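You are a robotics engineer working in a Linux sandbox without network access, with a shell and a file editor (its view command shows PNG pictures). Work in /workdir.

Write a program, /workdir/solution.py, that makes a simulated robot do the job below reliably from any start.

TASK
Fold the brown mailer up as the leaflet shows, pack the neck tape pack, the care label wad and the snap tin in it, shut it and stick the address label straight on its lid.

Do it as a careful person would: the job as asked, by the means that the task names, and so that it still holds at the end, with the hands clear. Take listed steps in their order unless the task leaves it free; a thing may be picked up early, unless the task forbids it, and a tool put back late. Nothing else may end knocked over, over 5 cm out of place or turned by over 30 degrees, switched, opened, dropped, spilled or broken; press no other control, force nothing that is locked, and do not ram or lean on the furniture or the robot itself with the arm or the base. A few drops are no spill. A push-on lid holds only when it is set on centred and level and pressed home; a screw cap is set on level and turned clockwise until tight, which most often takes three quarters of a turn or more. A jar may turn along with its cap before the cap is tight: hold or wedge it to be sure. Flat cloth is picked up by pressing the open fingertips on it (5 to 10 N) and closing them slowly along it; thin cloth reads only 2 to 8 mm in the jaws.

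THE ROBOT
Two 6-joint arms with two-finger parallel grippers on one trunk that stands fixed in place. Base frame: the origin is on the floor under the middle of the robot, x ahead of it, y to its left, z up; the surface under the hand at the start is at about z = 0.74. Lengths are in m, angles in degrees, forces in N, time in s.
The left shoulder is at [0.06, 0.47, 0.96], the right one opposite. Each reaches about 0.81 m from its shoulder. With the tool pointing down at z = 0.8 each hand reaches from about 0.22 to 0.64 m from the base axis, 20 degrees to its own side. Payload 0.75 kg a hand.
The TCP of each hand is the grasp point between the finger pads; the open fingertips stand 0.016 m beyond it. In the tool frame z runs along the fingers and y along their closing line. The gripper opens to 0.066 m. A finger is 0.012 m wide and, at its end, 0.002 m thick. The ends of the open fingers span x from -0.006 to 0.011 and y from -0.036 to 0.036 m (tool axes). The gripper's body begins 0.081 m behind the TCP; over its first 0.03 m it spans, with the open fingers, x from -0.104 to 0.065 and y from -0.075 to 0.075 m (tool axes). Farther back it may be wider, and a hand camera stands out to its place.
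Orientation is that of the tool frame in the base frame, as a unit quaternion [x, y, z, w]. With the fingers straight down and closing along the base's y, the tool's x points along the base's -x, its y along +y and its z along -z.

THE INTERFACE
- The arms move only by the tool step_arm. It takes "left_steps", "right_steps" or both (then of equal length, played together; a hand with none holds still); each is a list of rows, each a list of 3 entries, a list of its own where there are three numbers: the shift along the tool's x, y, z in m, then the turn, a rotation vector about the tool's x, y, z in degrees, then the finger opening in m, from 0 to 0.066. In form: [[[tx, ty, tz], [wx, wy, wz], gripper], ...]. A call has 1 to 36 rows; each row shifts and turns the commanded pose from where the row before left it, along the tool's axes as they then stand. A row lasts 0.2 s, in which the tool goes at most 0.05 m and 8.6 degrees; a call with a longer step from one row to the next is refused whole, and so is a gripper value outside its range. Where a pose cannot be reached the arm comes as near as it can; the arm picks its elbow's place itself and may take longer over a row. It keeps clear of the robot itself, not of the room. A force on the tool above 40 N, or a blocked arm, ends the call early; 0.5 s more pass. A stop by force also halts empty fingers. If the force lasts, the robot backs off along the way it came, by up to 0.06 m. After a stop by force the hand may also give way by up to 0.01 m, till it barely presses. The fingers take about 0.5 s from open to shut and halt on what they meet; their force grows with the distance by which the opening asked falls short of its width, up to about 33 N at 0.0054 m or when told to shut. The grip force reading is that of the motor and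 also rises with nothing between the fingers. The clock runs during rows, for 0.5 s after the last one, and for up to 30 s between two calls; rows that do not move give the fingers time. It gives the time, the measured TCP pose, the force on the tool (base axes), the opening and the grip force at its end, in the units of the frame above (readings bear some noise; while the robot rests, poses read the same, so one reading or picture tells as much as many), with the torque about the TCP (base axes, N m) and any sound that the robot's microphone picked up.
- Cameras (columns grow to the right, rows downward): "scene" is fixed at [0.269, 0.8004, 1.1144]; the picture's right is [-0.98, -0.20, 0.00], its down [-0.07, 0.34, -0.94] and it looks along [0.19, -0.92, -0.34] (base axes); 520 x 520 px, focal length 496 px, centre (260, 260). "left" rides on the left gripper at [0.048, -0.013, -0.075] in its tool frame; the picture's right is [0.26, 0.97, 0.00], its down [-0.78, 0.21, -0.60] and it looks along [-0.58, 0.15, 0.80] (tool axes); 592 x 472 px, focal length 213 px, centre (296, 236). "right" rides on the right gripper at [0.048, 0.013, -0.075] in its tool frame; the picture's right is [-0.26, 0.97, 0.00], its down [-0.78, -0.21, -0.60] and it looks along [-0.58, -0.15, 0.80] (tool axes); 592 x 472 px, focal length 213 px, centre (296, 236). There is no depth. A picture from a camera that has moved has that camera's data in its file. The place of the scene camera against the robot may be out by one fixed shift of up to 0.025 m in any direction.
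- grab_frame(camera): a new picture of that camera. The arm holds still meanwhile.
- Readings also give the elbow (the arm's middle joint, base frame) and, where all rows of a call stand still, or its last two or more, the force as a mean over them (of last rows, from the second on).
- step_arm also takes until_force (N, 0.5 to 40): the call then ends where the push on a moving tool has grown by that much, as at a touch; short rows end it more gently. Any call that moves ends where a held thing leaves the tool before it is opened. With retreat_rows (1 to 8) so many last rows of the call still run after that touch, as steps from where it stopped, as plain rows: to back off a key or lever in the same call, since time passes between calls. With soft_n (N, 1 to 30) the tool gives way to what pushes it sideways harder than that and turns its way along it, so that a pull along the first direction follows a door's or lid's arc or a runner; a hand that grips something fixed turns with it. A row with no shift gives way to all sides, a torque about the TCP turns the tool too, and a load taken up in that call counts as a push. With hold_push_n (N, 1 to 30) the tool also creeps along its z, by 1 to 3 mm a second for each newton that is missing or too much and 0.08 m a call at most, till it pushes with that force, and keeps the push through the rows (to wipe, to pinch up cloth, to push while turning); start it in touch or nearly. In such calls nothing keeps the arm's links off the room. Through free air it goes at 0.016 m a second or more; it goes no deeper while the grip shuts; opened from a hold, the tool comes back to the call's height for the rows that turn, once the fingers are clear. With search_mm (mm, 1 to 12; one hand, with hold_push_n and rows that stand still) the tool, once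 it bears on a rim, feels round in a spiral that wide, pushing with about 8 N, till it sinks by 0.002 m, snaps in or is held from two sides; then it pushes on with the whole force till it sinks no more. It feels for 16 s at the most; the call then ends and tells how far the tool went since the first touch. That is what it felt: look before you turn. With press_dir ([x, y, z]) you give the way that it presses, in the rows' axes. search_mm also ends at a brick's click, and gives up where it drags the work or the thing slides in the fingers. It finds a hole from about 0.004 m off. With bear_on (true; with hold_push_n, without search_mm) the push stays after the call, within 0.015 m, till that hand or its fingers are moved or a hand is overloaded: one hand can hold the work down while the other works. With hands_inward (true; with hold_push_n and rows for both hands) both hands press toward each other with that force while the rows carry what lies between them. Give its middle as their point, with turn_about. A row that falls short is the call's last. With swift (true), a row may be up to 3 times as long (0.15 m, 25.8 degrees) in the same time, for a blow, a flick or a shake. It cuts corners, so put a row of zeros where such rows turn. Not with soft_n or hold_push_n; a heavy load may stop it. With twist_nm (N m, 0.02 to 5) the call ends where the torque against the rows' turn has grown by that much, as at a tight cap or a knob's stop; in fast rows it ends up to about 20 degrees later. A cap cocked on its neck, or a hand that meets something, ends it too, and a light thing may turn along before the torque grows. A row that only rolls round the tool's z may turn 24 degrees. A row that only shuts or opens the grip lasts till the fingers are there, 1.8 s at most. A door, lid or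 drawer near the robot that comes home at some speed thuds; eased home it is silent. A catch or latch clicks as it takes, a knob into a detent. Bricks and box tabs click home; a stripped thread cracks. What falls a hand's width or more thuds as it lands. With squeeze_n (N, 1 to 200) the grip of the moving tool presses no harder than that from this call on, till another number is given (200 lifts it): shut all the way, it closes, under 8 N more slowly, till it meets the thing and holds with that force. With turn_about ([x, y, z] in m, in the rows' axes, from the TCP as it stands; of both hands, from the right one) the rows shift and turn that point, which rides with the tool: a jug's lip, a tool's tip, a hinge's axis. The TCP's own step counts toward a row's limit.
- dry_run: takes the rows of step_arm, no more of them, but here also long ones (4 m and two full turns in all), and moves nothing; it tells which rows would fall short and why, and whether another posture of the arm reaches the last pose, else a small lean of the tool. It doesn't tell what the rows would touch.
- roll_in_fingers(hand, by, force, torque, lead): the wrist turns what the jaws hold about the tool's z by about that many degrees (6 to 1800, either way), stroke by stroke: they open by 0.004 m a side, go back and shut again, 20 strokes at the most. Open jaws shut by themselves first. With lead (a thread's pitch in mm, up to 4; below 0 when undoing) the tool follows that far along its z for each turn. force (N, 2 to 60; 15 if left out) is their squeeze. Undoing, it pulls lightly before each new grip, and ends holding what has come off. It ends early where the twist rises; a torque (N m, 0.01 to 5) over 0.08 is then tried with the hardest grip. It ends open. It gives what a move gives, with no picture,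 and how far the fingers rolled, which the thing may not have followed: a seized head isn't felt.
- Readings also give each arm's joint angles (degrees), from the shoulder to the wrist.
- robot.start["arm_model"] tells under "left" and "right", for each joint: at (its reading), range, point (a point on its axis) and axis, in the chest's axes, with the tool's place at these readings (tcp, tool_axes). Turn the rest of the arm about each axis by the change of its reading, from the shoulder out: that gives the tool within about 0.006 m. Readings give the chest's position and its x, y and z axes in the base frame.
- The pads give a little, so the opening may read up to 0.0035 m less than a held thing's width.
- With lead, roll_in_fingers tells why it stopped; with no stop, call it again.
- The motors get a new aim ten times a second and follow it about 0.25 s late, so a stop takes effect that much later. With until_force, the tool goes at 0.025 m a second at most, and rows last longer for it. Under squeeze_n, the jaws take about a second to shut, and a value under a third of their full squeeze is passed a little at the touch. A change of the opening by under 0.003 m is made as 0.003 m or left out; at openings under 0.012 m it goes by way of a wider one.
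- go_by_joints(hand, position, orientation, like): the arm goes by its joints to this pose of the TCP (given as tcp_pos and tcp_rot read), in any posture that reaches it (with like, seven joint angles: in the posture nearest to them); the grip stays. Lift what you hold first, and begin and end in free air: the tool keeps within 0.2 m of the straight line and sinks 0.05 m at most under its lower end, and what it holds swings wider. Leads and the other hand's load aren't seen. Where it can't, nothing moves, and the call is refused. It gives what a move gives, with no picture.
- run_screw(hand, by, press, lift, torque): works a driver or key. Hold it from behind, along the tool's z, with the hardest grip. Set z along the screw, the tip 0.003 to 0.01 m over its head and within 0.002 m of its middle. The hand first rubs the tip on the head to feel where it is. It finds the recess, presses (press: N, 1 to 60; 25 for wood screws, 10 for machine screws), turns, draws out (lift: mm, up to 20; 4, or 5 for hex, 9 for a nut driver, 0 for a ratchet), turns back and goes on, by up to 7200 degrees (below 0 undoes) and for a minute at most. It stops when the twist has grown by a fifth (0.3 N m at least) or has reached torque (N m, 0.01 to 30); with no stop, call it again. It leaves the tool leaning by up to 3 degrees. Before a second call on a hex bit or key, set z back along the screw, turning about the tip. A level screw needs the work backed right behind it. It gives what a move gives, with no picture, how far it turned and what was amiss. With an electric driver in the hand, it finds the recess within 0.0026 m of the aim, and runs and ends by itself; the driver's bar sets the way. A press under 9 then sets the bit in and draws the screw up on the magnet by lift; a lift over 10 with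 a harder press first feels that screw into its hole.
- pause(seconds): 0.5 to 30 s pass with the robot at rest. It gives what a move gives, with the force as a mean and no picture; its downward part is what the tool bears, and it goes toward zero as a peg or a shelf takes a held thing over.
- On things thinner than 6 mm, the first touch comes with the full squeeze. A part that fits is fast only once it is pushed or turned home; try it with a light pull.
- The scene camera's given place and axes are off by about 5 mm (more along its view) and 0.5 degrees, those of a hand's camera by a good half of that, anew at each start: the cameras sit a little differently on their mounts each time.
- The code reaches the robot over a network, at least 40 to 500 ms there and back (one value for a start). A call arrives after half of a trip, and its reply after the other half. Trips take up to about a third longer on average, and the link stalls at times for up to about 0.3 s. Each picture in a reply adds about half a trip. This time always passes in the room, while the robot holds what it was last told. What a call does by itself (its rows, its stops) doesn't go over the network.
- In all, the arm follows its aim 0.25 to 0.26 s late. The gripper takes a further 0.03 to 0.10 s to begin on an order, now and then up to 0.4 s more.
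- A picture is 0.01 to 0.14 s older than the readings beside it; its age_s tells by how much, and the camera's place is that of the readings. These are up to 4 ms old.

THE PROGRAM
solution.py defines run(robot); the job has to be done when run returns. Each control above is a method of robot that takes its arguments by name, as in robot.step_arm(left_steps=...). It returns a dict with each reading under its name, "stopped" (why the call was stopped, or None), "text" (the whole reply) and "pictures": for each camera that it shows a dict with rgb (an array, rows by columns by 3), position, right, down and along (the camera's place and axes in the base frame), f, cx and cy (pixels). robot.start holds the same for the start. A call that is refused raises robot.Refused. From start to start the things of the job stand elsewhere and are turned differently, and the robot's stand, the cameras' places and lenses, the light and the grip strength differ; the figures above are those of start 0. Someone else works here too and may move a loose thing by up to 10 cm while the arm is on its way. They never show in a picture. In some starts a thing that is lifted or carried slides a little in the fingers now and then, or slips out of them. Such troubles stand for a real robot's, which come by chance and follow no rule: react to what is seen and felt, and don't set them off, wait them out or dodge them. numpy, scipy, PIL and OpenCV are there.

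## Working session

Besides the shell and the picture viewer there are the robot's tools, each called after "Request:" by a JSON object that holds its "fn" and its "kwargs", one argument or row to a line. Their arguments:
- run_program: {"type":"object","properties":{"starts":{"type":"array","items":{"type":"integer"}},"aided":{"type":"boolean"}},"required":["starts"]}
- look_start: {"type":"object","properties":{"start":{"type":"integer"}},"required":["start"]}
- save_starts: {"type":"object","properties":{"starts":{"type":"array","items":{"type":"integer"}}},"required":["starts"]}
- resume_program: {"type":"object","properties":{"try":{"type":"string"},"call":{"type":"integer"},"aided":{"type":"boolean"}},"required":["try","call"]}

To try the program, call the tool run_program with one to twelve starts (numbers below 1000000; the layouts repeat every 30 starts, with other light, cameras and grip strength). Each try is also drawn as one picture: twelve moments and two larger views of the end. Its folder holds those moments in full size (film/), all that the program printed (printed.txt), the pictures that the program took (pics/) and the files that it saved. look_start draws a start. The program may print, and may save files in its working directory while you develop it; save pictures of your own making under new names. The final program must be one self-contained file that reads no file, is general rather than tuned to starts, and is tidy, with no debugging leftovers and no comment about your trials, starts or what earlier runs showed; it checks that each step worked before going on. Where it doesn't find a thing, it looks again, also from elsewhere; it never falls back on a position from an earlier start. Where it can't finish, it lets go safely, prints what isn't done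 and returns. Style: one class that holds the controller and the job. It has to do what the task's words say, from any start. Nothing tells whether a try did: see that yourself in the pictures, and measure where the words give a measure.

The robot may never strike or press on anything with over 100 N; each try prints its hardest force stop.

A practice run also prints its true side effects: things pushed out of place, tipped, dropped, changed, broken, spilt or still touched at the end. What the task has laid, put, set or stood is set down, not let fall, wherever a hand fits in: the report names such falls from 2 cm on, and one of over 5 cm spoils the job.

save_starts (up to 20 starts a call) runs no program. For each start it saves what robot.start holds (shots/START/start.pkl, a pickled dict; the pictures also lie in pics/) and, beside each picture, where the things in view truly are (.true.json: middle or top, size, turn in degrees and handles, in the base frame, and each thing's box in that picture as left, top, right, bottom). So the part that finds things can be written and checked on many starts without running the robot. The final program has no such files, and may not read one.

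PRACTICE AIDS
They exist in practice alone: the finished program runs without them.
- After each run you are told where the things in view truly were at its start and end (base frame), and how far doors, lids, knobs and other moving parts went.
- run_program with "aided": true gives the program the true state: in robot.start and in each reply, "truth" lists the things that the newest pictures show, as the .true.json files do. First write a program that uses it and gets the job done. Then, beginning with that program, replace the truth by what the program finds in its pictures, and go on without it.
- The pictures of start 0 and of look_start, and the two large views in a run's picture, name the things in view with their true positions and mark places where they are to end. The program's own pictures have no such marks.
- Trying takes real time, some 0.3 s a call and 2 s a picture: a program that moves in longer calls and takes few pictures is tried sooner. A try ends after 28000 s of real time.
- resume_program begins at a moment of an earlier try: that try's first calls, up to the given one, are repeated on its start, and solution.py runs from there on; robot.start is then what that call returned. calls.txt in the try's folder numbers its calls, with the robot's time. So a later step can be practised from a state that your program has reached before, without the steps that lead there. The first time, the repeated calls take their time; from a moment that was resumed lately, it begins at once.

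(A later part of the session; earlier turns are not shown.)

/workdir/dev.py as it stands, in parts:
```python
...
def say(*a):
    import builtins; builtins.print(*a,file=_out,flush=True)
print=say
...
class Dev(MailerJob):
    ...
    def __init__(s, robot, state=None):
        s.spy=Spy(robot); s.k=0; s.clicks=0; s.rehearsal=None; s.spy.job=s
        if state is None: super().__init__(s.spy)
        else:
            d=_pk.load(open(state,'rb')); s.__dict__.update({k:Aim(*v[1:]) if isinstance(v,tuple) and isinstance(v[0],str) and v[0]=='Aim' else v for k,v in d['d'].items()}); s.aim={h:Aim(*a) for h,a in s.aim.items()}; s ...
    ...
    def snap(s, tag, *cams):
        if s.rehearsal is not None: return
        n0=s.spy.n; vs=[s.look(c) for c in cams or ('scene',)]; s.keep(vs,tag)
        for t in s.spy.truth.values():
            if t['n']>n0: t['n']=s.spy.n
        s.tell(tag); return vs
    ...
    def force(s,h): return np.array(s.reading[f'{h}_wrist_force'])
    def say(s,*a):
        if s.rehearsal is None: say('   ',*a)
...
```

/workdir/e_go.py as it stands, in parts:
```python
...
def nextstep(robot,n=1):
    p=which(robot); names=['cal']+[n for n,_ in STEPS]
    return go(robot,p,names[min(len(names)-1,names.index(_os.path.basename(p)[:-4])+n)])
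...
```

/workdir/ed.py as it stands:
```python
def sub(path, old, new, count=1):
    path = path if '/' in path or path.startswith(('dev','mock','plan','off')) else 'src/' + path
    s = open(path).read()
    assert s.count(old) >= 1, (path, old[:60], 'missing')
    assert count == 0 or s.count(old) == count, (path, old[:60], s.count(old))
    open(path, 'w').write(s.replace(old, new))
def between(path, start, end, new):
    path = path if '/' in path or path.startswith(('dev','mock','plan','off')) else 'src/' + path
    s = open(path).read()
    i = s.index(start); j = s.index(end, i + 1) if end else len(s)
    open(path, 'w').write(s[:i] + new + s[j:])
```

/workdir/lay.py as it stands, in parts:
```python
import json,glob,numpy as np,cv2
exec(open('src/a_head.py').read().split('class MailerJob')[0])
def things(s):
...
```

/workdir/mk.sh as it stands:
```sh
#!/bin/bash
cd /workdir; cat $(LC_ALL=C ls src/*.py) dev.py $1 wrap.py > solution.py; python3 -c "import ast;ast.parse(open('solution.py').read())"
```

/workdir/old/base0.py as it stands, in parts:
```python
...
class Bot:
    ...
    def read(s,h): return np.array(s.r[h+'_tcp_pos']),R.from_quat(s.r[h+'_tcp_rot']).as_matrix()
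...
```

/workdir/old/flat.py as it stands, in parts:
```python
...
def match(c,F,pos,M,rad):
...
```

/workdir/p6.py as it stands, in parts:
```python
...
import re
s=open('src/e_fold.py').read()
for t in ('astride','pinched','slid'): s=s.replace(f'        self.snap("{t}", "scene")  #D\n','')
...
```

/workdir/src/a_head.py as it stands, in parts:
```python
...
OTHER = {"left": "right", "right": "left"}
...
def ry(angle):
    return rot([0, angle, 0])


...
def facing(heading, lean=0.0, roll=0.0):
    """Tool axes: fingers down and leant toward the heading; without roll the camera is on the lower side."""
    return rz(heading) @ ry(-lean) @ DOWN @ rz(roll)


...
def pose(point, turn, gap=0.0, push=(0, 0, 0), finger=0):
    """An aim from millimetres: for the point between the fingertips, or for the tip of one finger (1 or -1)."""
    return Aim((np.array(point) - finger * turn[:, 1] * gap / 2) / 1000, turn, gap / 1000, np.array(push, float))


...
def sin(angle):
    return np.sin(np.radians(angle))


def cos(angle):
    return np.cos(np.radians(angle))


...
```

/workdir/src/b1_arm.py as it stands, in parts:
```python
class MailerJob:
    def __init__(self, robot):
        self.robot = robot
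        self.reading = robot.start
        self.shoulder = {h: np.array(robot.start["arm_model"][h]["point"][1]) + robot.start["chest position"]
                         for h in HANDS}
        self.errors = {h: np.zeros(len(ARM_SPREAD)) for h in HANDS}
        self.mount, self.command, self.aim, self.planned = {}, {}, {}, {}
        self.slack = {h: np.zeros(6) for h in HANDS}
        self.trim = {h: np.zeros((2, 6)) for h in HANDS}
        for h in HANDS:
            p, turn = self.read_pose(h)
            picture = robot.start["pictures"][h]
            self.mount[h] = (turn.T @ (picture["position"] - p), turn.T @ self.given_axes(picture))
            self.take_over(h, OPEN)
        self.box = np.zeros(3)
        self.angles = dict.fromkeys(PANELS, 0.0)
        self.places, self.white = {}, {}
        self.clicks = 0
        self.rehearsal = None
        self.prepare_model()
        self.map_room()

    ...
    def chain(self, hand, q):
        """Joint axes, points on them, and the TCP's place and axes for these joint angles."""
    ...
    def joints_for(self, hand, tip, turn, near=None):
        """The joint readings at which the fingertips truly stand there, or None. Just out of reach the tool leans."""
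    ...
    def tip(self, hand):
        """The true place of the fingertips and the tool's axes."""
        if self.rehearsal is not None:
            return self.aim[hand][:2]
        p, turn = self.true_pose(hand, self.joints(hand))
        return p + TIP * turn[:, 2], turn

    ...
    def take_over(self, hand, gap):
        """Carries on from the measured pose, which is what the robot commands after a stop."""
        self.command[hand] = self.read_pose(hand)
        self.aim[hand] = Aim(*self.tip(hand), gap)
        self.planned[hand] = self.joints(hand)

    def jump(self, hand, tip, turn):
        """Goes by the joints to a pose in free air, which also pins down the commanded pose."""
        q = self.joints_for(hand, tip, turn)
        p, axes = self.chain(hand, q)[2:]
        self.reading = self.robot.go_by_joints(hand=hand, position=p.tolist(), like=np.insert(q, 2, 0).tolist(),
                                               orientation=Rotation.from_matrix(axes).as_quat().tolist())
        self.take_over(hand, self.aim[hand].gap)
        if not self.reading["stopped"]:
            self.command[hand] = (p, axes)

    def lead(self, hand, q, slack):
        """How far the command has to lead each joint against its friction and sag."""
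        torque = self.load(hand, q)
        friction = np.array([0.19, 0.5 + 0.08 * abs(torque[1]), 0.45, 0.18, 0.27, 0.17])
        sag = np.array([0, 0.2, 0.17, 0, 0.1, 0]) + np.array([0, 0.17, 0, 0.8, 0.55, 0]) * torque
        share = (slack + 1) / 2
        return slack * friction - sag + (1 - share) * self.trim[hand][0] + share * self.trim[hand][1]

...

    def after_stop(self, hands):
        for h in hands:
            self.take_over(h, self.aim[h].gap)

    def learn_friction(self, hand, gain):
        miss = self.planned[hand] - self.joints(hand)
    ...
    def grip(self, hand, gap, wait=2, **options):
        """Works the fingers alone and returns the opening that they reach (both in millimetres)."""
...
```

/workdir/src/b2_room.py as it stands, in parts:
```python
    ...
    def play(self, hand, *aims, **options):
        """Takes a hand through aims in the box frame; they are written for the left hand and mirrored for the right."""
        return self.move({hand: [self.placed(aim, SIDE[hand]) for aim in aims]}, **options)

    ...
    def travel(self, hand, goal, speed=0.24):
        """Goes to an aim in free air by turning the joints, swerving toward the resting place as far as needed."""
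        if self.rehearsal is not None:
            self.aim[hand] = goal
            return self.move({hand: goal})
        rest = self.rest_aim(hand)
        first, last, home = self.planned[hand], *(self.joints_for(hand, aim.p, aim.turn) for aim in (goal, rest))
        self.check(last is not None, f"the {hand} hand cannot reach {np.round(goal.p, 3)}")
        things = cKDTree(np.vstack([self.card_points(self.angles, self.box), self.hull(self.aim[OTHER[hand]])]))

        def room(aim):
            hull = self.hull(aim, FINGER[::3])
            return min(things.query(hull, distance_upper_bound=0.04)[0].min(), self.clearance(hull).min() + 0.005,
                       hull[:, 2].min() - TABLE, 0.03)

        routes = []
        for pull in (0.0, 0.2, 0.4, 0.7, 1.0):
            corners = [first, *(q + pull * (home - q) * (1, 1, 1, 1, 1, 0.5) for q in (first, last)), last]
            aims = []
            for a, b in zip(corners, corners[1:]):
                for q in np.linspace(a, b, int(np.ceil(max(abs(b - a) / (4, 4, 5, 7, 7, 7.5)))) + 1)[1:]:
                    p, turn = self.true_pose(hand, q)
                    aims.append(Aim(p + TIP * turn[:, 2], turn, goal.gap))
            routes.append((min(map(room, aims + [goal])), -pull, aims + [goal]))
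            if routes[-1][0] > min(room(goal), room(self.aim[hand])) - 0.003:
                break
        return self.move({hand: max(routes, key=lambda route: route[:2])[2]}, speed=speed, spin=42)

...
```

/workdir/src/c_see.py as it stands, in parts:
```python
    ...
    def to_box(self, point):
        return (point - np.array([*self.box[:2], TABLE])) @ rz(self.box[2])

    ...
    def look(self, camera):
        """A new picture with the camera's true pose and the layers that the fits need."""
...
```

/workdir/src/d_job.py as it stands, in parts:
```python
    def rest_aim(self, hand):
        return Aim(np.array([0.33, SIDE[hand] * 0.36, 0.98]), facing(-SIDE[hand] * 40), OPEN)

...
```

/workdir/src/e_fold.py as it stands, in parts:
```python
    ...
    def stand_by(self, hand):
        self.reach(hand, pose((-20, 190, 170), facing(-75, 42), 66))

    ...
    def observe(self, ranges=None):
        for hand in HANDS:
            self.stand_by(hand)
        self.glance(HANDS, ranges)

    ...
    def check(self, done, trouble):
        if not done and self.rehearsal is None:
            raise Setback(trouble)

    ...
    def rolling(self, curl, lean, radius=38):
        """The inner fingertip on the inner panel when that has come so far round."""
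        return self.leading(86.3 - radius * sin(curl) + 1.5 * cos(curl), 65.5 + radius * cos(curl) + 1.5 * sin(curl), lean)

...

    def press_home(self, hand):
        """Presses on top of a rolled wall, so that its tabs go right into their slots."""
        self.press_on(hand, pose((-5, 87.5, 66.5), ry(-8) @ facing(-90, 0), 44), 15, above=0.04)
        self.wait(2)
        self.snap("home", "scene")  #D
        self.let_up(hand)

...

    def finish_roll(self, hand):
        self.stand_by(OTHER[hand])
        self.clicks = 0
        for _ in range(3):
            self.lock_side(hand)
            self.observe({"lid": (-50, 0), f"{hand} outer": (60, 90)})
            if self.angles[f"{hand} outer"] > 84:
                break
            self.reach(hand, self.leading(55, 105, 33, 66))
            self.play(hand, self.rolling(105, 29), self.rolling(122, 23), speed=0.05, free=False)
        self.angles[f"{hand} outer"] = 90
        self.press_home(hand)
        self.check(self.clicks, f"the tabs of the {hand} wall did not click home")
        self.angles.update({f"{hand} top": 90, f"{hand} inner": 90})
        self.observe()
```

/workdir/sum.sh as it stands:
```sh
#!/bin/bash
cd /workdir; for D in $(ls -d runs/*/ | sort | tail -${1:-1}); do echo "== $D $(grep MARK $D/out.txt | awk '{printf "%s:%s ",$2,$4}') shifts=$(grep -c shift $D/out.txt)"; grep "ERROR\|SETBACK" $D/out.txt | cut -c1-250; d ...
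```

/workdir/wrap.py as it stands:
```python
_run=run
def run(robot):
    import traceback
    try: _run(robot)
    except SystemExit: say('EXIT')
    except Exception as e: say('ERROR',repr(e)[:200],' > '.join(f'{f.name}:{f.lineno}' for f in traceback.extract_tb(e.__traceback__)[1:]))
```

```bash
cd /workdir && tail -14 $(ls -d runs/* | tail -1)/out.txt | cut -c1-220
```

```text
[288] creased box [0.318, -0.01, 0.741] 1 t0 F=90 B=89 L=-31? lfe=90 lbe=89 rfe=86 rbe=86 lo=89 lt=99 li=31 lw=13 rw=1? | l[-3.8 89.1 51.6] F[-1 -1  9] r[  0.5 -36.6   3.3] F[ 1  0 12]
[291] started box [0.318, -0.01, 0.741] 1 t0 F=90 B=89 L=-31? lfe=89 lbe=89 rfe=86 rbe=86 lo=88 lt=96 li=28 lw=13 rw=1? | l[-1.9 74.5 39. ] F[-4  7  3] r[  0.1 -36.4   3.3] F[ 2  1 14]
  STOP 296 step_arm stopped in row 16 (left hand): the held thing left the tool; the commanded pose is now the measured one
  text 296 heard: click, click
    closed [(89.6, 0), (81.2, 0), (98.0, 0)] tip [-0.9 87.5 20.8] F [ 3.9 -8.9 -3.2] gap 11.0 [0.32, -0.012, 0.741] 0
    sq10 [(89.7, 0), (81.7, 0), (98.7, 0)] tip [-0.9 87.7 20.7] F [ 2.8 -6.5 -0.3] gap 8.9 [0.32, -0.012, 0.742] 0
    down 17 [(89.7, 0), (81.7, 0), (98.7, 0)] tip [-0.5 87.9 20.6] F [-1.4  2.5 12.1] gap 8.9 [0.32, -0.012, 0.741] 0
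    down 14 [(90.0, 0), (81.7, 0), (98.7, 0)] tip [-0.6 87.6 20.5] F [-0.4  1.3 14.2] gap 8.9 [0.32, -0.012, 0.741] 0
    down 11 [(89.7, 0), (81.7, 0), (98.6, 0)] tip [-0.5 87.9 16.6] F [ 0.3 -1.5 12.6] gap 8.9 [0.32, -0.012, 0.741] 0
    down 8 [(89.7, 0), (81.7, 0), (98.6, 0)] tip [-0.8 87.9 13.5] F [-1.3  1.5 13.5] gap 8.9 [0.32, -0.012, 0.742] 0
    sq30 [(89.7, 0), (81.7, 0), (98.6, 0)] tip [-0.9 87.9 12.6] F [-1.9  1.  13.1] gap 8.9 [0.32, -0.012, 0.741] 0
    lean 5 [(89.7, 0), (81.8, 0), (98.6, 0)] tip [-0.4 88.4 12.1] F [ 4.1 -5.8  2.5] gap 8.200000000000001 [0.32, -0.012, 0.749] 4
    lean 10 [(89.7, 0), (81.8, 1), (98.6, 0)] tip [-0.9 88.2 12.3] F [ 3.  -6.4  3.4] gap 8.200000000000001 [0.318, -0.012, 0.757] 9
EXIT
```

```bash
cd /workdir && cat > e61.py <<'P'
def exact(s,hand,tag):
    s.look(OTHER[hand]); T=s.spy.truth
    A=[T[f'{hand} {k}']['now'] for k in('outer wall','wall top','inner wall')]; c=np.cumsum(A)
    say('   ',tag,np.array(A),[s.spy.n-T[f'{hand} {k}']['n'] for k in('outer wall','wall top','inner wall')],'tab %.1f'%(93.2+cos(c)@(63,6.9,64)),'tip',1000*s.to_box(s.tip(hand)[0]),'F',s.force(hand),'gap %.1f'%(1000*s.reading[f'{hand}_finger_gap']),T['brown mailer']['centre'],T['brown mailer']['tilt'])
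def lock_side(self, hand):
    if self.rehearsal is not None: return MailerJob.lock_side(self,hand)
    self.play(hand, self.rolling(135, 15, 48), self.rolling(150, 4, 52), speed=0.04, free=False)
    exact(self,hand,'150')
    for c,l,r in((158,-7,52),(165,-9,50),(170,-10,49),(174,-10,48)):
        self.play(hand, self.rolling(c,l,r), speed=0.01, spin=10, free=False, wait=2); exact(self,hand,f'{c}')
    gap=1000*self.aim[hand].gap
    for lean in np.arange(-11,-23,-1):
        tab=min(84.8,94.7-(gap+47.5*(sin(lean)+1/16))/cos(lean))
        aim=pose((-4,tab,17.5),ry(-12)@facing(-90,lean,-90),gap,finger=-1)
        self.play(hand,aim,speed=0.01,spin=3,free=False,wait=1); exact(self,hand,f'lean {lean} {tab:.1f}')
    self.grip(hand,gap+4); exact(self,hand,'open')
    raise SystemExit
Dev.lock_side=lock_side
def run(robot): nextstep(robot)
P
cat seq.py e61.py > e_go.py && ./mk.sh e_go.py
```

```text
(no output)
```

Request:
{"fn": "resume_program", "kwargs": {
  "try": "099_start2",
  "call": 248,
  "aided": true
}}

```text
start 2: the program ran to its end; ended at 624 s after 82 calls; force stops 0; side effects: tp box left side is still touched; tp box left inner is still touched; picture: runs/103_start2/film.png
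truly, at the start (base frame, m): brown mailer middle [0.309, 0.042, 0.741], turned -105.0 degrees; neck tape pack middle [0.44, 0.336, 0.756], turned 31.0 degrees; brown mailer inside top [0.313, 0.041, 0.743], turned -105.0 degrees; care label wad middle [0.516, 0.221, 0.757], turned 38.0 degrees; snap tin middle [0.482, 0.279, 0.757], turned 34.0 degrees; address label middle [0.348, -0.357, 0.816], turned -80.0 degrees; brown mailer right back ear middle [0.363, -0.091, 0.741], turned to 0.0 degrees (shut 90.0, open 0.0); brown mailer right outer wall middle [0.277, -0.079, 0.741], turned to -0.0 degrees (shut 90.0, open 0.0); brown mailer right wall top middle [0.268, -0.112, 0.741], turned to 0.0 degrees (shut 90.0, open 0.0); brown mailer back wall middle [0.394, 0.02, 0.741], turned to -0.0 degrees (shut 90.0, open 0.0); brown mailer right lid wing middle [0.451, -0.104, 0.741], turned to 0.0 degrees (shut 90.0, open 0.0); brown mailer right inner wall middle [0.259, -0.145, 0.741], turned to 0.0 degrees (shut 90.0, open 0.0); brown mailer lid middle [0.478, -0.002, 0.741], turned to -0.0 degrees (shut 90.0, open 0.0); brown mailer right front ear middle [0.196, -0.047, 0.741], turned to -0.0 degrees (shut 90.0, open 0.0); brown mailer front wall middle [0.224, 0.065, 0.741], turned to 0.0 degrees (shut 90.0, open 0.0); trim board middle [0.477, 0.279, 0.744], turned 34.0 degrees
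truly, at the end (base frame, m): brown mailer middle [0.323, -0.01, 0.741], turned -86.0 degrees; neck tape pack middle [0.44, 0.336, 0.756], turned 31.0 degrees; brown mailer inside top [0.327, -0.01, 0.743], turned -86.0 degrees; care label wad middle [0.516, 0.221, 0.757], turned 38.0 degrees; address label middle [0.348, -0.357, 0.816], turned -80.0 degrees; brown mailer left inner wall middle [0.317, 0.074, 0.776], turned to 107.4 degrees (shut 90.0, open 0.0); brown mailer left outer wall middle [0.317, 0.082, 0.773], turned to 90.4 degrees (shut 90.0, open 0.0); brown mailer left front ear middle [0.286, 0.077, 0.772], turned to 90.0 degrees (shut 90.0, open 0.0); brown mailer left back ear middle [0.349, 0.081, 0.772], turned to 90.1 degrees (shut 90.0, open 0.0); brown mailer front wall middle [0.267, -0.014, 0.773], turned to 89.9 degrees (shut 90.0, open 0.0); brown mailer back wall middle [0.38, -0.007, 0.773], turned to 88.9 degrees (shut 90.0, open 0.0); brown mailer left lid wing middle [0.398, 0.1, 0.854], turned to 13.3 degrees (shut 90.0, open 0.0); brown mailer lid middle [0.41, -0.004, 0.851], turned to -30.7 degrees (shut 90.0, open 0.0); brown mailer right lid wing middle [0.417, -0.109, 0.852], turned to 1.2 degrees (shut 90.0, open 0.0); brown mailer right inner wall middle [0.337, -0.204, 0.742], turned to -0.1 degrees (shut 90.0, open 0.0); brown mailer right front ear middle [0.298, -0.104, 0.772], turned to 85.5 degrees (shut 90.0, open 0.0)
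truly, parts that move: brown mailer right back ear turns from 90 (shut) to 0 (open) degrees: 0 at the start, 0 to 86.6 on the way, 86.5 at the end; brown mailer right outer wall turns from 90 (shut) to 0 (open) degrees: -0 at the start, -0 to 0.3 on the way, 0.3 at the end; brown mailer right wall top turns from 90 (shut) to 0 (open) degrees: 0 at the start, 0 to 0.1 on the way, 0.1 at the end; brown mailer back wall turns from 90 (shut) to 0 (open) degrees: -0 at the start, -0 to 90.7 on the way, 88.9 at the end; brown mailer right lid wing turns from 90 (shut) to 0 (open) degrees: 0 at the start, 0 to 1.3 on the way, 1.2 at the end; brown mailer right inner wall turns from 90 (shut) to 0 (open) degrees: 0 at the start, -0.1 to 0 on the way, -0.1 at the end; brown mailer lid turns from 90 (shut) to 0 (open) degrees: -0 at the start, -32.1 to -0 on the way, -30.7 at the end; brown mailer right front ear turns from 90 (shut) to 0 (open) degrees: -0 at the start, -0 to 86 on the way, 85.5 at the end
```

```bash
cd /workdir && tail -23 $(ls -d runs/* | tail -1)/out.txt | cut -c1-200
```

```text
      fit 0.85 [319.5 -11.8   1.7] {'left outer': 39.4, 'left inner': 14.9}
[287] creased box [0.319, -0.01, 0.741] 1 t0 F=90 B=89 L=-31? lfe=90 lbe=90 rfe=86 rbe=86 lo=90 lt=100 li=26 lw=13 rw=1? | l[-3.7 88.5 52.4] F[-4 -2 10] r[  0.2 -36.6   3.5] F[ 2  2 13]
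[290] started box [0.319, -0.01, 0.741] 1 t0 F=90 B=89 L=-31? lfe=89 lbe=89 rfe=86 rbe=86 lo=88 lt=98 li=24 lw=13 rw=1? | l[-1.8 74.9 38.6] F[-5  7  4] r[  0.1 -36.6   3.5] F[ 1  0 14]
    150 [88.9 98.2 51.8] [0, 0, 0] tab 54.5 tip [-1.1 75.8 24.4] F [-3.8  6.8  3.6] gap 37.0 [0.318, -0.014, 0.741] 0
    158 [89.  98.1 58. ] [0, 0, 0] tab 60.5 tip [-1.3 81.4 22.6] F [-3.2  9.   2.8] gap 32.3 [0.317, -0.009, 0.741] 0
    165 [90.4 91.4 70.3] [0, 0, 0] tab 66.2 tip [-2.1 82.1 24.2] F [-4.1  8.7  4. ] gap 26.0 [0.318, -0.01, 0.742] 0
    170 [90.4 89.5 72.8] [0, 0, 0] tab 66.8 tip [-2.1 83.5 25.4] F [-3.9  6.3  3.9] gap 25.5 [0.318, -0.009, 0.743] 1
  STOP 302 step_arm stopped in row 3 (left hand): the held thing left the tool; the commanded pose is now the measured one
    174 [89.8 75.3 94.9] [0, 0, 0] tab 75.6 tip [-2.7 86.5 25.7] F [1.2 1.1 1.7] gap 20.1 [0.32, -0.01, 0.742] 0
    lean -11 80.5 [90.  74.7 95.4] [0, 0, 0] tab 75.5 tip [-0.5 87.4 25.6] F [-3.6 10.1  2.7] gap 20.5 [0.321, -0.01, 0.742] 0
    lean -12 81.3 [90.3 74.1 96.1] [0, 0, 0] tab 75.7 tip [ 0.2 87.7 27.2] F [-4.  10.2  2.5] gap 20.5 [0.321, -0.009, 0.742] 0
    lean -13 82.1 [90.4 73.9 96.3] [0, 0, 0] tab 75.7 tip [-0.  87.6 27.7] F [-3.9 10.2  2.4] gap 20.9 [0.321, -0.009, 0.743] 1
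    lean -14 82.8 [90.4 73.8 96.4] [0, 0, 0] tab 75.7 tip [-0.5 87.8 28.7] F [-4.2  8.2  4.7] gap 21.3 [0.321, -0.009, 0.743] 1
    lean -15 83.6 [90.4 73.8 96.6] [0, 0, 0] tab 75.9 tip [-0.9 88.  29.2] F [-4.2  9.5  4.1] gap 21.7 [0.321, -0.009, 0.743] 1
    lean -16 84.4 [90.4 73.  97.9] [0, 0, 0] tab 76.5 tip [-0.7 88.8 30. ] F [-4.4  9.2  3.3] gap 21.7 [0.321, -0.009, 0.743] 1
    lean -17 84.8 [90.4 72.4 98.9] [0, 0, 0] tab 76.9 tip [-0.2 89.6 29.8] F [-4.5 10.8  5.4] gap 22.2 [0.321, -0.009, 0.743] 1
    lean -18 84.8 [ 90.4  71.7 100.3] [0, 0, 0] tab 77.7 tip [ 0.1 89.  30.4] F [-4.  10.8  4.7] gap 22.2 [0.322, -0.01, 0.743] 1
    lean -19 84.8 [ 90.4  70.5 102.7] [0, 0, 0] tab 79.1 tip [ 0.2 89.  30.5] F [-5.5 11.7  3.6] gap 21.9 [0.323, -0.011, 0.743] 1
    lean -20 84.8 [ 90.4  69.9 104. ] [0, 0, 0] tab 79.9 tip [ 0.6 88.8 30.8] F [-4.7 11.8  4.7] gap 22.2 [0.323, -0.011, 0.743] 1
    lean -21 84.8 [ 90.4  68.9 106.8] [0, 0, 0] tab 82.0 tip [-0.3 89.9 29.9] F [-4.5 10.   3.3] gap 21.7 [0.323, -0.012, 0.743] 1
    lean -22 84.8 [ 90.4  68.7 108.6] [0, 0, 0] tab 83.7 tip [-1.4 90.7 30.1] F [-3.6 11.1  2.9] gap 21.3 [0.323, -0.012, 0.743] 1
    open [ 90.4  68.6 107.4] [0, 0, 0] tab 82.3 tip [-1.5 91.6 29. ] F [-1.6  1.   5.4] gap 23.0 [0.323, -0.01, 0.741] 0
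EXIT
```

```bash
cd /workdir && python3 - <<'P'
s=open('e61.py').read()
a=s.index("    exact(self,hand,'150')"); b=s.index("    raise SystemExit")
s=s[:a]+'''    self.play(hand, self.rolling(158,-7,52), self.rolling(163,-7,52), speed=0.02, spin=10, free=False, wait=1); exact(self,hand,'163')
    at=lambda w,f=0,lean=0: pose((-4,90,w),ry(-12)@facing(-90,lean,-90),0,(0,0,-f))
    self.grip(hand,0,wait=4,squeeze_n=200); exact(self,hand,'sq33')
    self.play(hand,at(20),speed=0.02,spin=10,free=False,wait=2); exact(self,hand,'upright')
    for n in (10,5,2,1):
        self.grip(hand,0,wait=6,squeeze_n=n); exact(self,hand,f'sq{n} {self.reading[hand+"_grasp_force"]}')
    for w,f in((17,2),(14,3),(11,3)):
        self.play(hand,at(w,f),speed=0.01,free=False,wait=2); exact(self,hand,f'down {w}')
'''+s[b:]
open('e62.py','w').write(s)
P
cat seq.py e62.py > e_go.py && ./mk.sh e_go.py
```

```text
(no output)
```

Request:
{"fn": "resume_program", "kwargs": {
  "try": "099_start2",
  "call": 248,
  "aided": true
}}

```text
start 2: the program ran to its end; ended at 616 s after 66 calls; force stops 0; side effects: tp box left side is still touched; tp box left inner is still touched; picture: runs/104_start2/film.png
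truly, at the start (base frame, m): brown mailer middle [0.309, 0.042, 0.741], turned -105.0 degrees; neck tape pack middle [0.44, 0.336, 0.756], turned 31.0 degrees; brown mailer inside top [0.313, 0.041, 0.743], turned -105.0 degrees; care label wad middle [0.516, 0.221, 0.757], turned 38.0 degrees; snap tin middle [0.482, 0.279, 0.757], turned 34.0 degrees; address label middle [0.348, -0.357, 0.816], turned -80.0 degrees; brown mailer right back ear middle [0.363, -0.091, 0.741], turned to 0.0 degrees (shut 90.0, open 0.0); brown mailer right outer wall middle [0.277, -0.079, 0.741], turned to -0.0 degrees (shut 90.0, open 0.0); brown mailer right wall top middle [0.268, -0.112, 0.741], turned to 0.0 degrees (shut 90.0, open 0.0); brown mailer back wall middle [0.394, 0.02, 0.741], turned to -0.0 degrees (shut 90.0, open 0.0); brown mailer right lid wing middle [0.451, -0.104, 0.741], turned to 0.0 degrees (shut 90.0, open 0.0); brown mailer right inner wall middle [0.259, -0.145, 0.741], turned to 0.0 degrees (shut 90.0, open 0.0); brown mailer lid middle [0.478, -0.002, 0.741], turned to -0.0 degrees (shut 90.0, open 0.0); brown mailer right front ear middle [0.196, -0.047, 0.741], turned to -0.0 degrees (shut 90.0, open 0.0); brown mailer front wall middle [0.224, 0.065, 0.741], turned to 0.0 degrees (shut 90.0, open 0.0); trim board middle [0.477, 0.279, 0.744], turned 34.0 degrees
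truly, at the end (base frame, m): brown mailer middle [0.321, -0.007, 0.741], turned -88.0 degrees; neck tape pack middle [0.44, 0.336, 0.756], turned 31.0 degrees; brown mailer inside top [0.325, -0.007, 0.743], turned -88.0 degrees; care label wad middle [0.516, 0.221, 0.757], turned 38.0 degrees; address label middle [0.348, -0.357, 0.816], turned -80.0 degrees; brown mailer left outer wall middle [0.317, 0.087, 0.773], turned to 89.7 degrees (shut 90.0, open 0.0); brown mailer left inner wall middle [0.318, 0.08, 0.775], turned to 100.2 degrees (shut 90.0, open 0.0); brown mailer left front ear middle [0.286, 0.082, 0.772], turned to 89.5 degrees (shut 90.0, open 0.0); brown mailer left back ear middle [0.349, 0.085, 0.772], turned to 89.5 degrees (shut 90.0, open 0.0); brown mailer left wall top middle [0.318, 0.083, 0.805], turned to 80.1 degrees (shut 90.0, open 0.0); brown mailer front wall middle [0.265, -0.009, 0.773], turned to 90.0 degrees (shut 90.0, open 0.0); brown mailer back wall middle [0.378, -0.004, 0.773], turned to 89.3 degrees (shut 90.0, open 0.0); brown mailer left lid wing middle [0.398, 0.101, 0.855], turned to 13.4 degrees (shut 90.0, open 0.0); brown mailer lid middle [0.407, -0.003, 0.851], turned to -30.6 degrees (shut 90.0, open 0.0); brown mailer right lid wing middle [0.411, -0.108, 0.852], turned to 1.2 degrees (shut 90.0, open 0.0); brown mailer right inner wall middle [0.33, -0.201, 0.742], turned to -0.1 degrees (shut 90.0, open 0.0)
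truly, parts that move: brown mailer right back ear turns from 90 (shut) to 0 (open) degrees: 0 at the start, 0 to 86.6 on the way, 86.5 at the end; brown mailer right outer wall turns from 90 (shut) to 0 (open) degrees: -0 at the start, -0 to 0.2 on the way, 0.1 at the end; brown mailer right wall top turns from 90 (shut) to 0 (open) degrees: 0 at the start, 0 to 0.1 on the way, 0.1 at the end; brown mailer back wall turns from 90 (shut) to 0 (open) degrees: -0 at the start, -0 to 90.6 on the way, 89.3 at the end; brown mailer right lid wing turns from 90 (shut) to 0 (open) degrees: 0 at the start, 0 to 1.3 on the way, 1.2 at the end; brown mailer right inner wall turns from 90 (shut) to 0 (open) degrees: 0 at the start, -0.1 to 0 on the way, -0.1 at the end; brown mailer lid turns from 90 (shut) to 0 (open) degrees: -0 at the start, -32.1 to -0 on the way, -30.6 at the end; brown mailer right front ear turns from 90 (shut) to 0 (open) degrees: -0 at the start, -0 to 86 on the way, 85.6 at the end
```

```bash
cd /workdir && tail -15 $(ls -d runs/* | tail -1)/out.txt | cut -c1-200
```

```text
      fit 0.9 [319.4 -10.3   2.2] {'left outer': 39.6, 'left inner': 15.0}
[287] creased box [0.318, -0.009, 0.741] 2 t0 F=90 B=90 L=-31? lfe=89 lbe=89 rfe=86 rbe=86 lo=87 lt=88 li=38 lw=13 rw=1? | l[-3.1 88.5 52.1] F[-1 -4  8] r[ -0.3 -37.8   3.3] F[ 1  2 13]
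[290] started box [0.318, -0.009, 0.741] 2 t0 F=90 B=90 L=-31? lfe=90 lbe=90 rfe=86 rbe=86 lo=89 lt=90 li=32 lw=13 rw=1? | l[-2.4 74.4 39.7] F[-4  8  4] r[ -0.3 -37.8   3.3] F[ 2  1 14]
    163 [89.1 98.  63. ] [0, 0, 0] tab 65.6 tip [-1.7 80.7 23.6] F [ 0.7 -4.   1.8] gap 26.4 [0.319, -0.011, 0.742] 0
    sq33 [ 90.3  69.5 110.6] [0, 0, 0] tab 86.8 tip [ 0.2 81.1 23.3] F [-0.3 -2.2  2.2] gap 8.9 [0.322, -0.018, 0.742] 0
    upright [ 90.1  66.3 113.6] [0, 0, 0] tab 86.8 tip [-1.2 86.9 23.6] F [  4.3 -10.2  -2.6] gap 8.2 [0.32, -0.012, 0.743] 1
    sq10 11.4 [ 90.1  66.2 113.7] [0, 0, 0] tab 86.8 tip [-1.1 87.5 23.3] F [ 2.7 -8.8 -3.7] gap 8.6 [0.32, -0.011, 0.743] 1
    sq5 7.6 [ 90.1  66.2 113.7] [0, 0, 0] tab 86.8 tip [-1.2 87.9 23.5] F [ 3.5 -5.6 -4.2] gap 8.7 [0.32, -0.01, 0.742] 0
    sq2 4.5 [ 90.1  67.1 112.8] [0, 0, 0] tab 86.7 tip [-1.5 88.2 23.4] F [ 2.5 -6.6 -3.8] gap 8.9 [0.32, -0.01, 0.742] 0
    sq1 3.2 [ 90.1  67.4 112.5] [0, 0, 0] tab 86.7 tip [-0.3 88.8 23.9] F [ 2.8 -5.4 -2.4] gap 9.1 [0.322, -0.009, 0.742] 0
    down 17 [ 89.7  78.1 102.2] [0, 0, 0] tab 86.8 tip [-1.4 89.5 20.5] F [-0.5 -1.3  5.9] gap 9.3 [0.321, -0.009, 0.742] 0
    down 14 [ 89.7  79.2 101.1] [0, 0, 0] tab 86.8 tip [-1.9 89.9 16.4] F [ 0.6 -2.3  6.5] gap 9.3 [0.321, -0.008, 0.741] 0
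  text 313 heard: click, click
    down 11 [ 89.7  80.1 100.2] [0, 0, 0] tab 86.7 tip [-0.9 91.3 12.6] F [-1.7 -0.2  5.9] gap 9.3 [0.321, -0.007, 0.741] 0
EXIT
```

```bash
cd /workdir && python3 - <<'P'
from ed import *
between('src/e_fold.py','    def lock_side(self, hand):','    def press_home(self, hand):','''    def lock_side(self, hand):
        """Squeezes the roll shut, then strokes down it with the lightest grip, which draws the tabs into their slots."""
        def astride(w, lean=0.0, gap=0.0, force=0.0):
            return pose((-4, 90, w), ry(-12) @ facing(-90, lean, -90), gap, (0, 0, -force))

        self.play(hand, self.rolling(135, 15, 48), self.rolling(150, 4, 52), speed=0.04, free=False)
        self.play(hand, self.rolling(158, -7, 52), self.rolling(163, -7, 52), speed=0.02, spin=10, free=False, wait=1)
        for light in (1, 2, 1):
            self.grip(hand, 0, wait=4, squeeze_n=200)
            self.play(hand, astride(21), speed=0.02, spin=10, free=False, wait=2)
            self.say("closed", self.reading[f"{hand}_finger_gap"]); self.snap("closed", OTHER[hand])  #D
            self.grip(hand, 0, wait=8, squeeze_n=light)
            self.play(hand, astride(17, force=2), astride(10, force=3), speed=0.004, free=False, wait=2)
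            self.say("stroked", self.reading[f"{hand}_finger_gap"]); self.snap("stroked", OTHER[hand])  #D
            self.grip(hand, 18, wait=3, squeeze_n=200)
            self.play(hand, astride(21, -7, 18), speed=0.02, spin=10, free=False)
            self.snap("loose", OTHER[hand])  #D
            if self.clicks:
                break
        self.play(hand, astride(30, 0, 30), astride(95, 0, 30), speed=0.08, free=False)
        self.angles.update({f"{hand} top": 80, f"{hand} inner": 100})

''')
between('src/e_fold.py','    def finish_roll(self, hand):',None,'''    def finish_roll(self, hand):
        self.stand_by(OTHER[hand])
        self.clicks = 0
        self.lock_side(hand)
        self.observe({"lid": (-50, 0)})
        self.press_home(hand)
        self.check(self.clicks, f"the tabs of the {hand} wall did not click home")
        self.angles.update({f"{hand} top": 90, f"{hand} inner": 90})
        self.observe()
''')
sub('src/b1_arm.py','''    def after_stop(self, hands):
        for h in hands:
            self.take_over(h, self.aim[h].gap)
''','''    def after_stop(self, hands):
        for h in hands:
            self.take_over(h, self.aim[h].gap)
        self.adrift = self.adrift | set(hands)
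''')
between('src/b1_arm.py','    def jump(self, hand, tip, turn):','    def lead(self','''    def pin_command(self, hand, p, turn, like):
        """Goes by the joints to a commanded pose in free air. After a stop, this is the only way to know it again."""
        self.reading = self.robot.go_by_joints(hand=hand, position=p.tolist(), like=np.insert(like, 2, 0).tolist(),
                                               orientation=Rotation.from_matrix(turn).as_quat().tolist())
        self.take_over(hand, self.aim[hand].gap)
        if not self.reading["stopped"]:
            self.command[hand] = (p, turn)
            self.adrift = self.adrift - {hand}

    def jump(self, hand, tip, turn):
        q = self.joints_for(hand, tip, turn)
        self.pin_command(hand, *self.chain(hand, q)[2:], q)

''')
sub('src/a_head.py','''        self.clicks = 0
        self.rehearsal''','''        self.clicks, self.adrift = 0, set()
        self.rehearsal''')
sub('src/b2_room.py','''        rest = self.rest_aim(hand)
        first''','''        if hand in self.adrift:
            self.pin_command(hand, *self.command[hand], self.planned[hand])
        rest = self.rest_aim(hand)
        first''')
sub('dev.py','s.clicks=0; s.rehearsal','s.clicks=0; s.adrift=set(); s.rehearsal')
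P
echo "def run(robot): nextstep(robot,2)" > e63.py; cat seq.py e63.py > e_go.py && ./mk.sh e_go.py; grep -n "crease\b" runs/099_start{1,2,4}/trace.txt | grep -B3 stopped | cut -c1-260 | head -30
```

```text
runs/099_start1/trace.txt:124:162 t339 crease_back>crease lx5 [-18.2  67.5  69.3] F[ 1 -8 22] g2.1 
runs/099_start1/trace.txt:125:163 t341 crease_back>crease lx5 [-19.1  67.5  68.1] F[-2 -6 30] g2.1 
runs/099_start1/trace.txt:126:164 t343 crease_back>crease lx5 [-20.6  67.4  67.2] F[-2 -3 34] g2.2 
runs/099_start1/trace.txt:127:165 t345 crease_back>crease lx5 [-22.   67.   69.1] F[-1  4  7] g2.1 stopped in row 5 (left hand): the force on the tool passed its limit at 40 N (the readings are from after the stop); the commanded pose is now the measured one
--
runs/099_start2/trace.txt:112:148 t255 crease_back>crease lx5 [-25.   59.7  68.8] F[-1 -9 29] g2.1 
runs/099_start2/trace.txt:113:149 t256 crease_back>crease lx5 [-26.7  59.6  68. ] F[-2 -6 33] g2.1 
runs/099_start2/trace.txt:114:150 t258 crease_back>crease lx5 [-29.3  59.9  66.5] F[-3 -3 39] g2.1 
runs/099_start2/trace.txt:115:151 t259 crease_back>crease lx5 [-28.5  59.4  68.9] F[0 3 6] g2.1 stopped in row 4 (left hand): the force on the tool passed its limit at 40 N (the readings are from after the stop); the commanded pose is now the measured one
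runs/099_start2/trace.txt:116:152 t262 crease_back>crease lx10 [-30.4  60.4  66.3] F[-7 -5 36] g2.5 
runs/099_start2/trace.txt:117:153 t263 crease_back>crease lx5 [-28.3  60.   68.9] F[1 3 7] g2.1 stopped in row 3 (left hand): the force on the tool passed its limit at 40 N (the readings are from after the stop); the commanded pose is now the measured oneTraceback (most recent call last):
  File "<stdin>", line 57, in <module>
  File "/workdir/ed.py", line 4, in sub
    assert s.count(old) >= 1, (path, old[:60], 'missing')
           ^^^^^^^^^^^^^^^^^
AssertionError: ('src/a_head.py', '        self.clicks = 0\n        self.rehearsal', 'missing')
```

Request:
{"fn": "resume_program", "kwargs": {
  "try": "099_start2",
  "call": 248,
  "aided": true
}}

```text
start 2: the program ran to its end; ended at 773 s after 154 calls; force stops 0; side effects: none; picture: runs/105_start2/film.png
truly, at the start (base frame, m): brown mailer middle [0.309, 0.042, 0.741], turned -105.0 degrees; neck tape pack middle [0.44, 0.336, 0.756], turned 31.0 degrees; brown mailer inside top [0.313, 0.041, 0.743], turned -105.0 degrees; care label wad middle [0.516, 0.221, 0.757], turned 38.0 degrees; snap tin middle [0.482, 0.279, 0.757], turned 34.0 degrees; address label middle [0.348, -0.357, 0.816], turned -80.0 degrees; brown mailer right back ear middle [0.363, -0.091, 0.741], turned to 0.0 degrees (shut 90.0, open 0.0); brown mailer right outer wall middle [0.277, -0.079, 0.741], turned to -0.0 degrees (shut 90.0, open 0.0); brown mailer right wall top middle [0.268, -0.112, 0.741], turned to 0.0 degrees (shut 90.0, open 0.0); brown mailer back wall middle [0.394, 0.02, 0.741], turned to -0.0 degrees (shut 90.0, open 0.0); brown mailer right lid wing middle [0.451, -0.104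, 0.741], turned to 0.0 degrees (shut 90.0, open 0.0); brown mailer right inner wall middle [0.259, -0.145, 0.741], turned to 0.0 degrees (shut 90.0, open 0.0); brown mailer lid middle [0.478, -0.002, 0.741], turned to -0.0 degrees (shut 90.0, open 0.0); brown mailer right front ear middle [0.196, -0.047, 0.741], turned to -0.0 degrees (shut 90.0, open 0.0); brown mailer front wall middle [0.224, 0.065, 0.741], turned to 0.0 degrees (shut 90.0, open 0.0); trim board middle [0.477, 0.279, 0.744], turned 34.0 degrees
truly, at the end (base frame, m): brown mailer middle [0.368, 0.101, 0.741], turned -85.0 degrees; neck tape pack middle [0.44, 0.336, 0.756], turned 31.0 degrees; brown mailer inside top [0.372, 0.101, 0.743], turned -85.0 degrees; care label wad middle [0.516, 0.221, 0.757], turned 38.0 degrees; snap tin middle [0.482, 0.279, 0.757], turned 34.0 degrees; address label middle [0.348, -0.357, 0.816], turned -80.0 degrees; brown mailer left lid wing middle [0.44, 0.211, 0.855], turned to 13.5 degrees (shut 90.0, open 0.0); brown mailer right lid wing middle [0.461, 0.003, 0.852], turned to 1.1 degrees (shut 90.0, open 0.0); brown mailer right wall top middle [0.376, 0.011, 0.805], turned to 89.6 degrees (shut 90.0, open 0.0); brown mailer left wall top middle [0.361, 0.191, 0.805], turned to 85.5 degrees (shut 90.0, open 0.0); brown mailer right outer wall middle [0.376, 0.008, 0.773], turned to 89.6 degrees (shut 90.0, open 0.0); brown mailer left outer wall middle [0.361, 0.194, 0.773], turned to 89.6 degrees (shut 90.0, open 0.0); brown mailer right inner wall middle [0.375, 0.015, 0.774], turned to 89.8 degrees (shut 90.0, open 0.0); brown mailer left inner wall middle [0.361, 0.187, 0.774], turned to 94.6 degrees (shut 90.0, open 0.0); brown mailer left back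 ear middle [0.393, 0.193, 0.772], turned to 89.5 degrees (shut 90.0, open 0.0); trim board middle [0.477, 0.279, 0.744], turned 34.0 degrees
truly, parts that move: brown mailer right back ear turns from 90 (shut) to 0 (open) degrees: 0 at the start, 0 to 90 on the way, 89.5 at the end; brown mailer right outer wall turns from 90 (shut) to 0 (open) degrees: -0 at the start, -0 to 90.4 on the way, 89.6 at the end; brown mailer right wall top turns from 90 (shut) to 0 (open) degrees: 0 at the start, -0.3 to 98.5 on the way, 89.6 at the end; brown mailer back wall turns from 90 (shut) to 0 (open) degrees: -0 at the start, -0 to 90.7 on the way, 89.5 at the end; brown mailer right lid wing turns from 90 (shut) to 0 (open) degrees: 0 at the start, 0 to 1.3 on the way, 1.1 at the end; brown mailer right inner wall turns from 90 (shut) to 0 (open) degrees: 0 at the start, -0.1 to 114.2 on the way, 89.8 at the end; brown mailer lid turns from 90 (shut) to 0 (open) degrees: -0 at the start, -32.1 to -0 on the way, -29.9 at the end; brown mailer right front ear turns from 90 (shut) to 0 (open) degrees: -0 at the start, -0 to 90 on the way, 89.5 at the end
```

```bash
cd /workdir && cat > walls.py <<'P'
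import re,glob,sys
for d in sorted(glob.glob('runs/*/'))[-int(sys.argv[1]):]:
    out=[]
    for l in open(d+'out.txt'):
        m=re.match(r'\[(\d+)\] (started|closed|stroked|loose|home) ',l)
        if m:
            A=dict(re.findall(r' (\w+)=(-?\d+\??)',l))
            hand='r' if 'ro' in A else 'l'
            pos=re.search(hand+r'\[([^\]]*)\]',l.split('|')[1])
            out.append(f"{m[2][:4]}:{hand} {A.get(hand+'o')}/{A.get(hand+'t')}/{A.get(hand+'i')}"+(f" w{pos[1].split()[2]}" if m[2] in('closed','stroked') else ''))
        elif re.match(r' +(closed|stroked) ',l): out.append('g%.1f'%(1000*float(l.split()[1])))
        elif 'click' in l and 'text' in l: out.append('CLICK')
        elif 'STOP' in l and 'held' in l: out.append('stop')
        elif 'ERROR' in l: out.append(l[:150])
    print(d,' | '.join(out).replace('| star','\n     star'))
P
python3 walls.py 1; ./sum.sh 1
```

```text
runs/105_start2/ star:l 88/97/26 | g8.2 | clos:l 90/64/115 w22.3 | CLICK | g9.3 | stro:l 90/80/100 w9.2 | loos:l 90/80/99 | home:l 90/86/94 
     star:r 90/94/30 | g8.2 | clos:r 90/66?/114 w23.1 | CLICK | g9.3 | stro:r 90/66?/100 w4.9 | loos:r 90/66?/99 | home:r 90/91/90
== runs/105_start2/ left:322 right:402  shifts=1
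```

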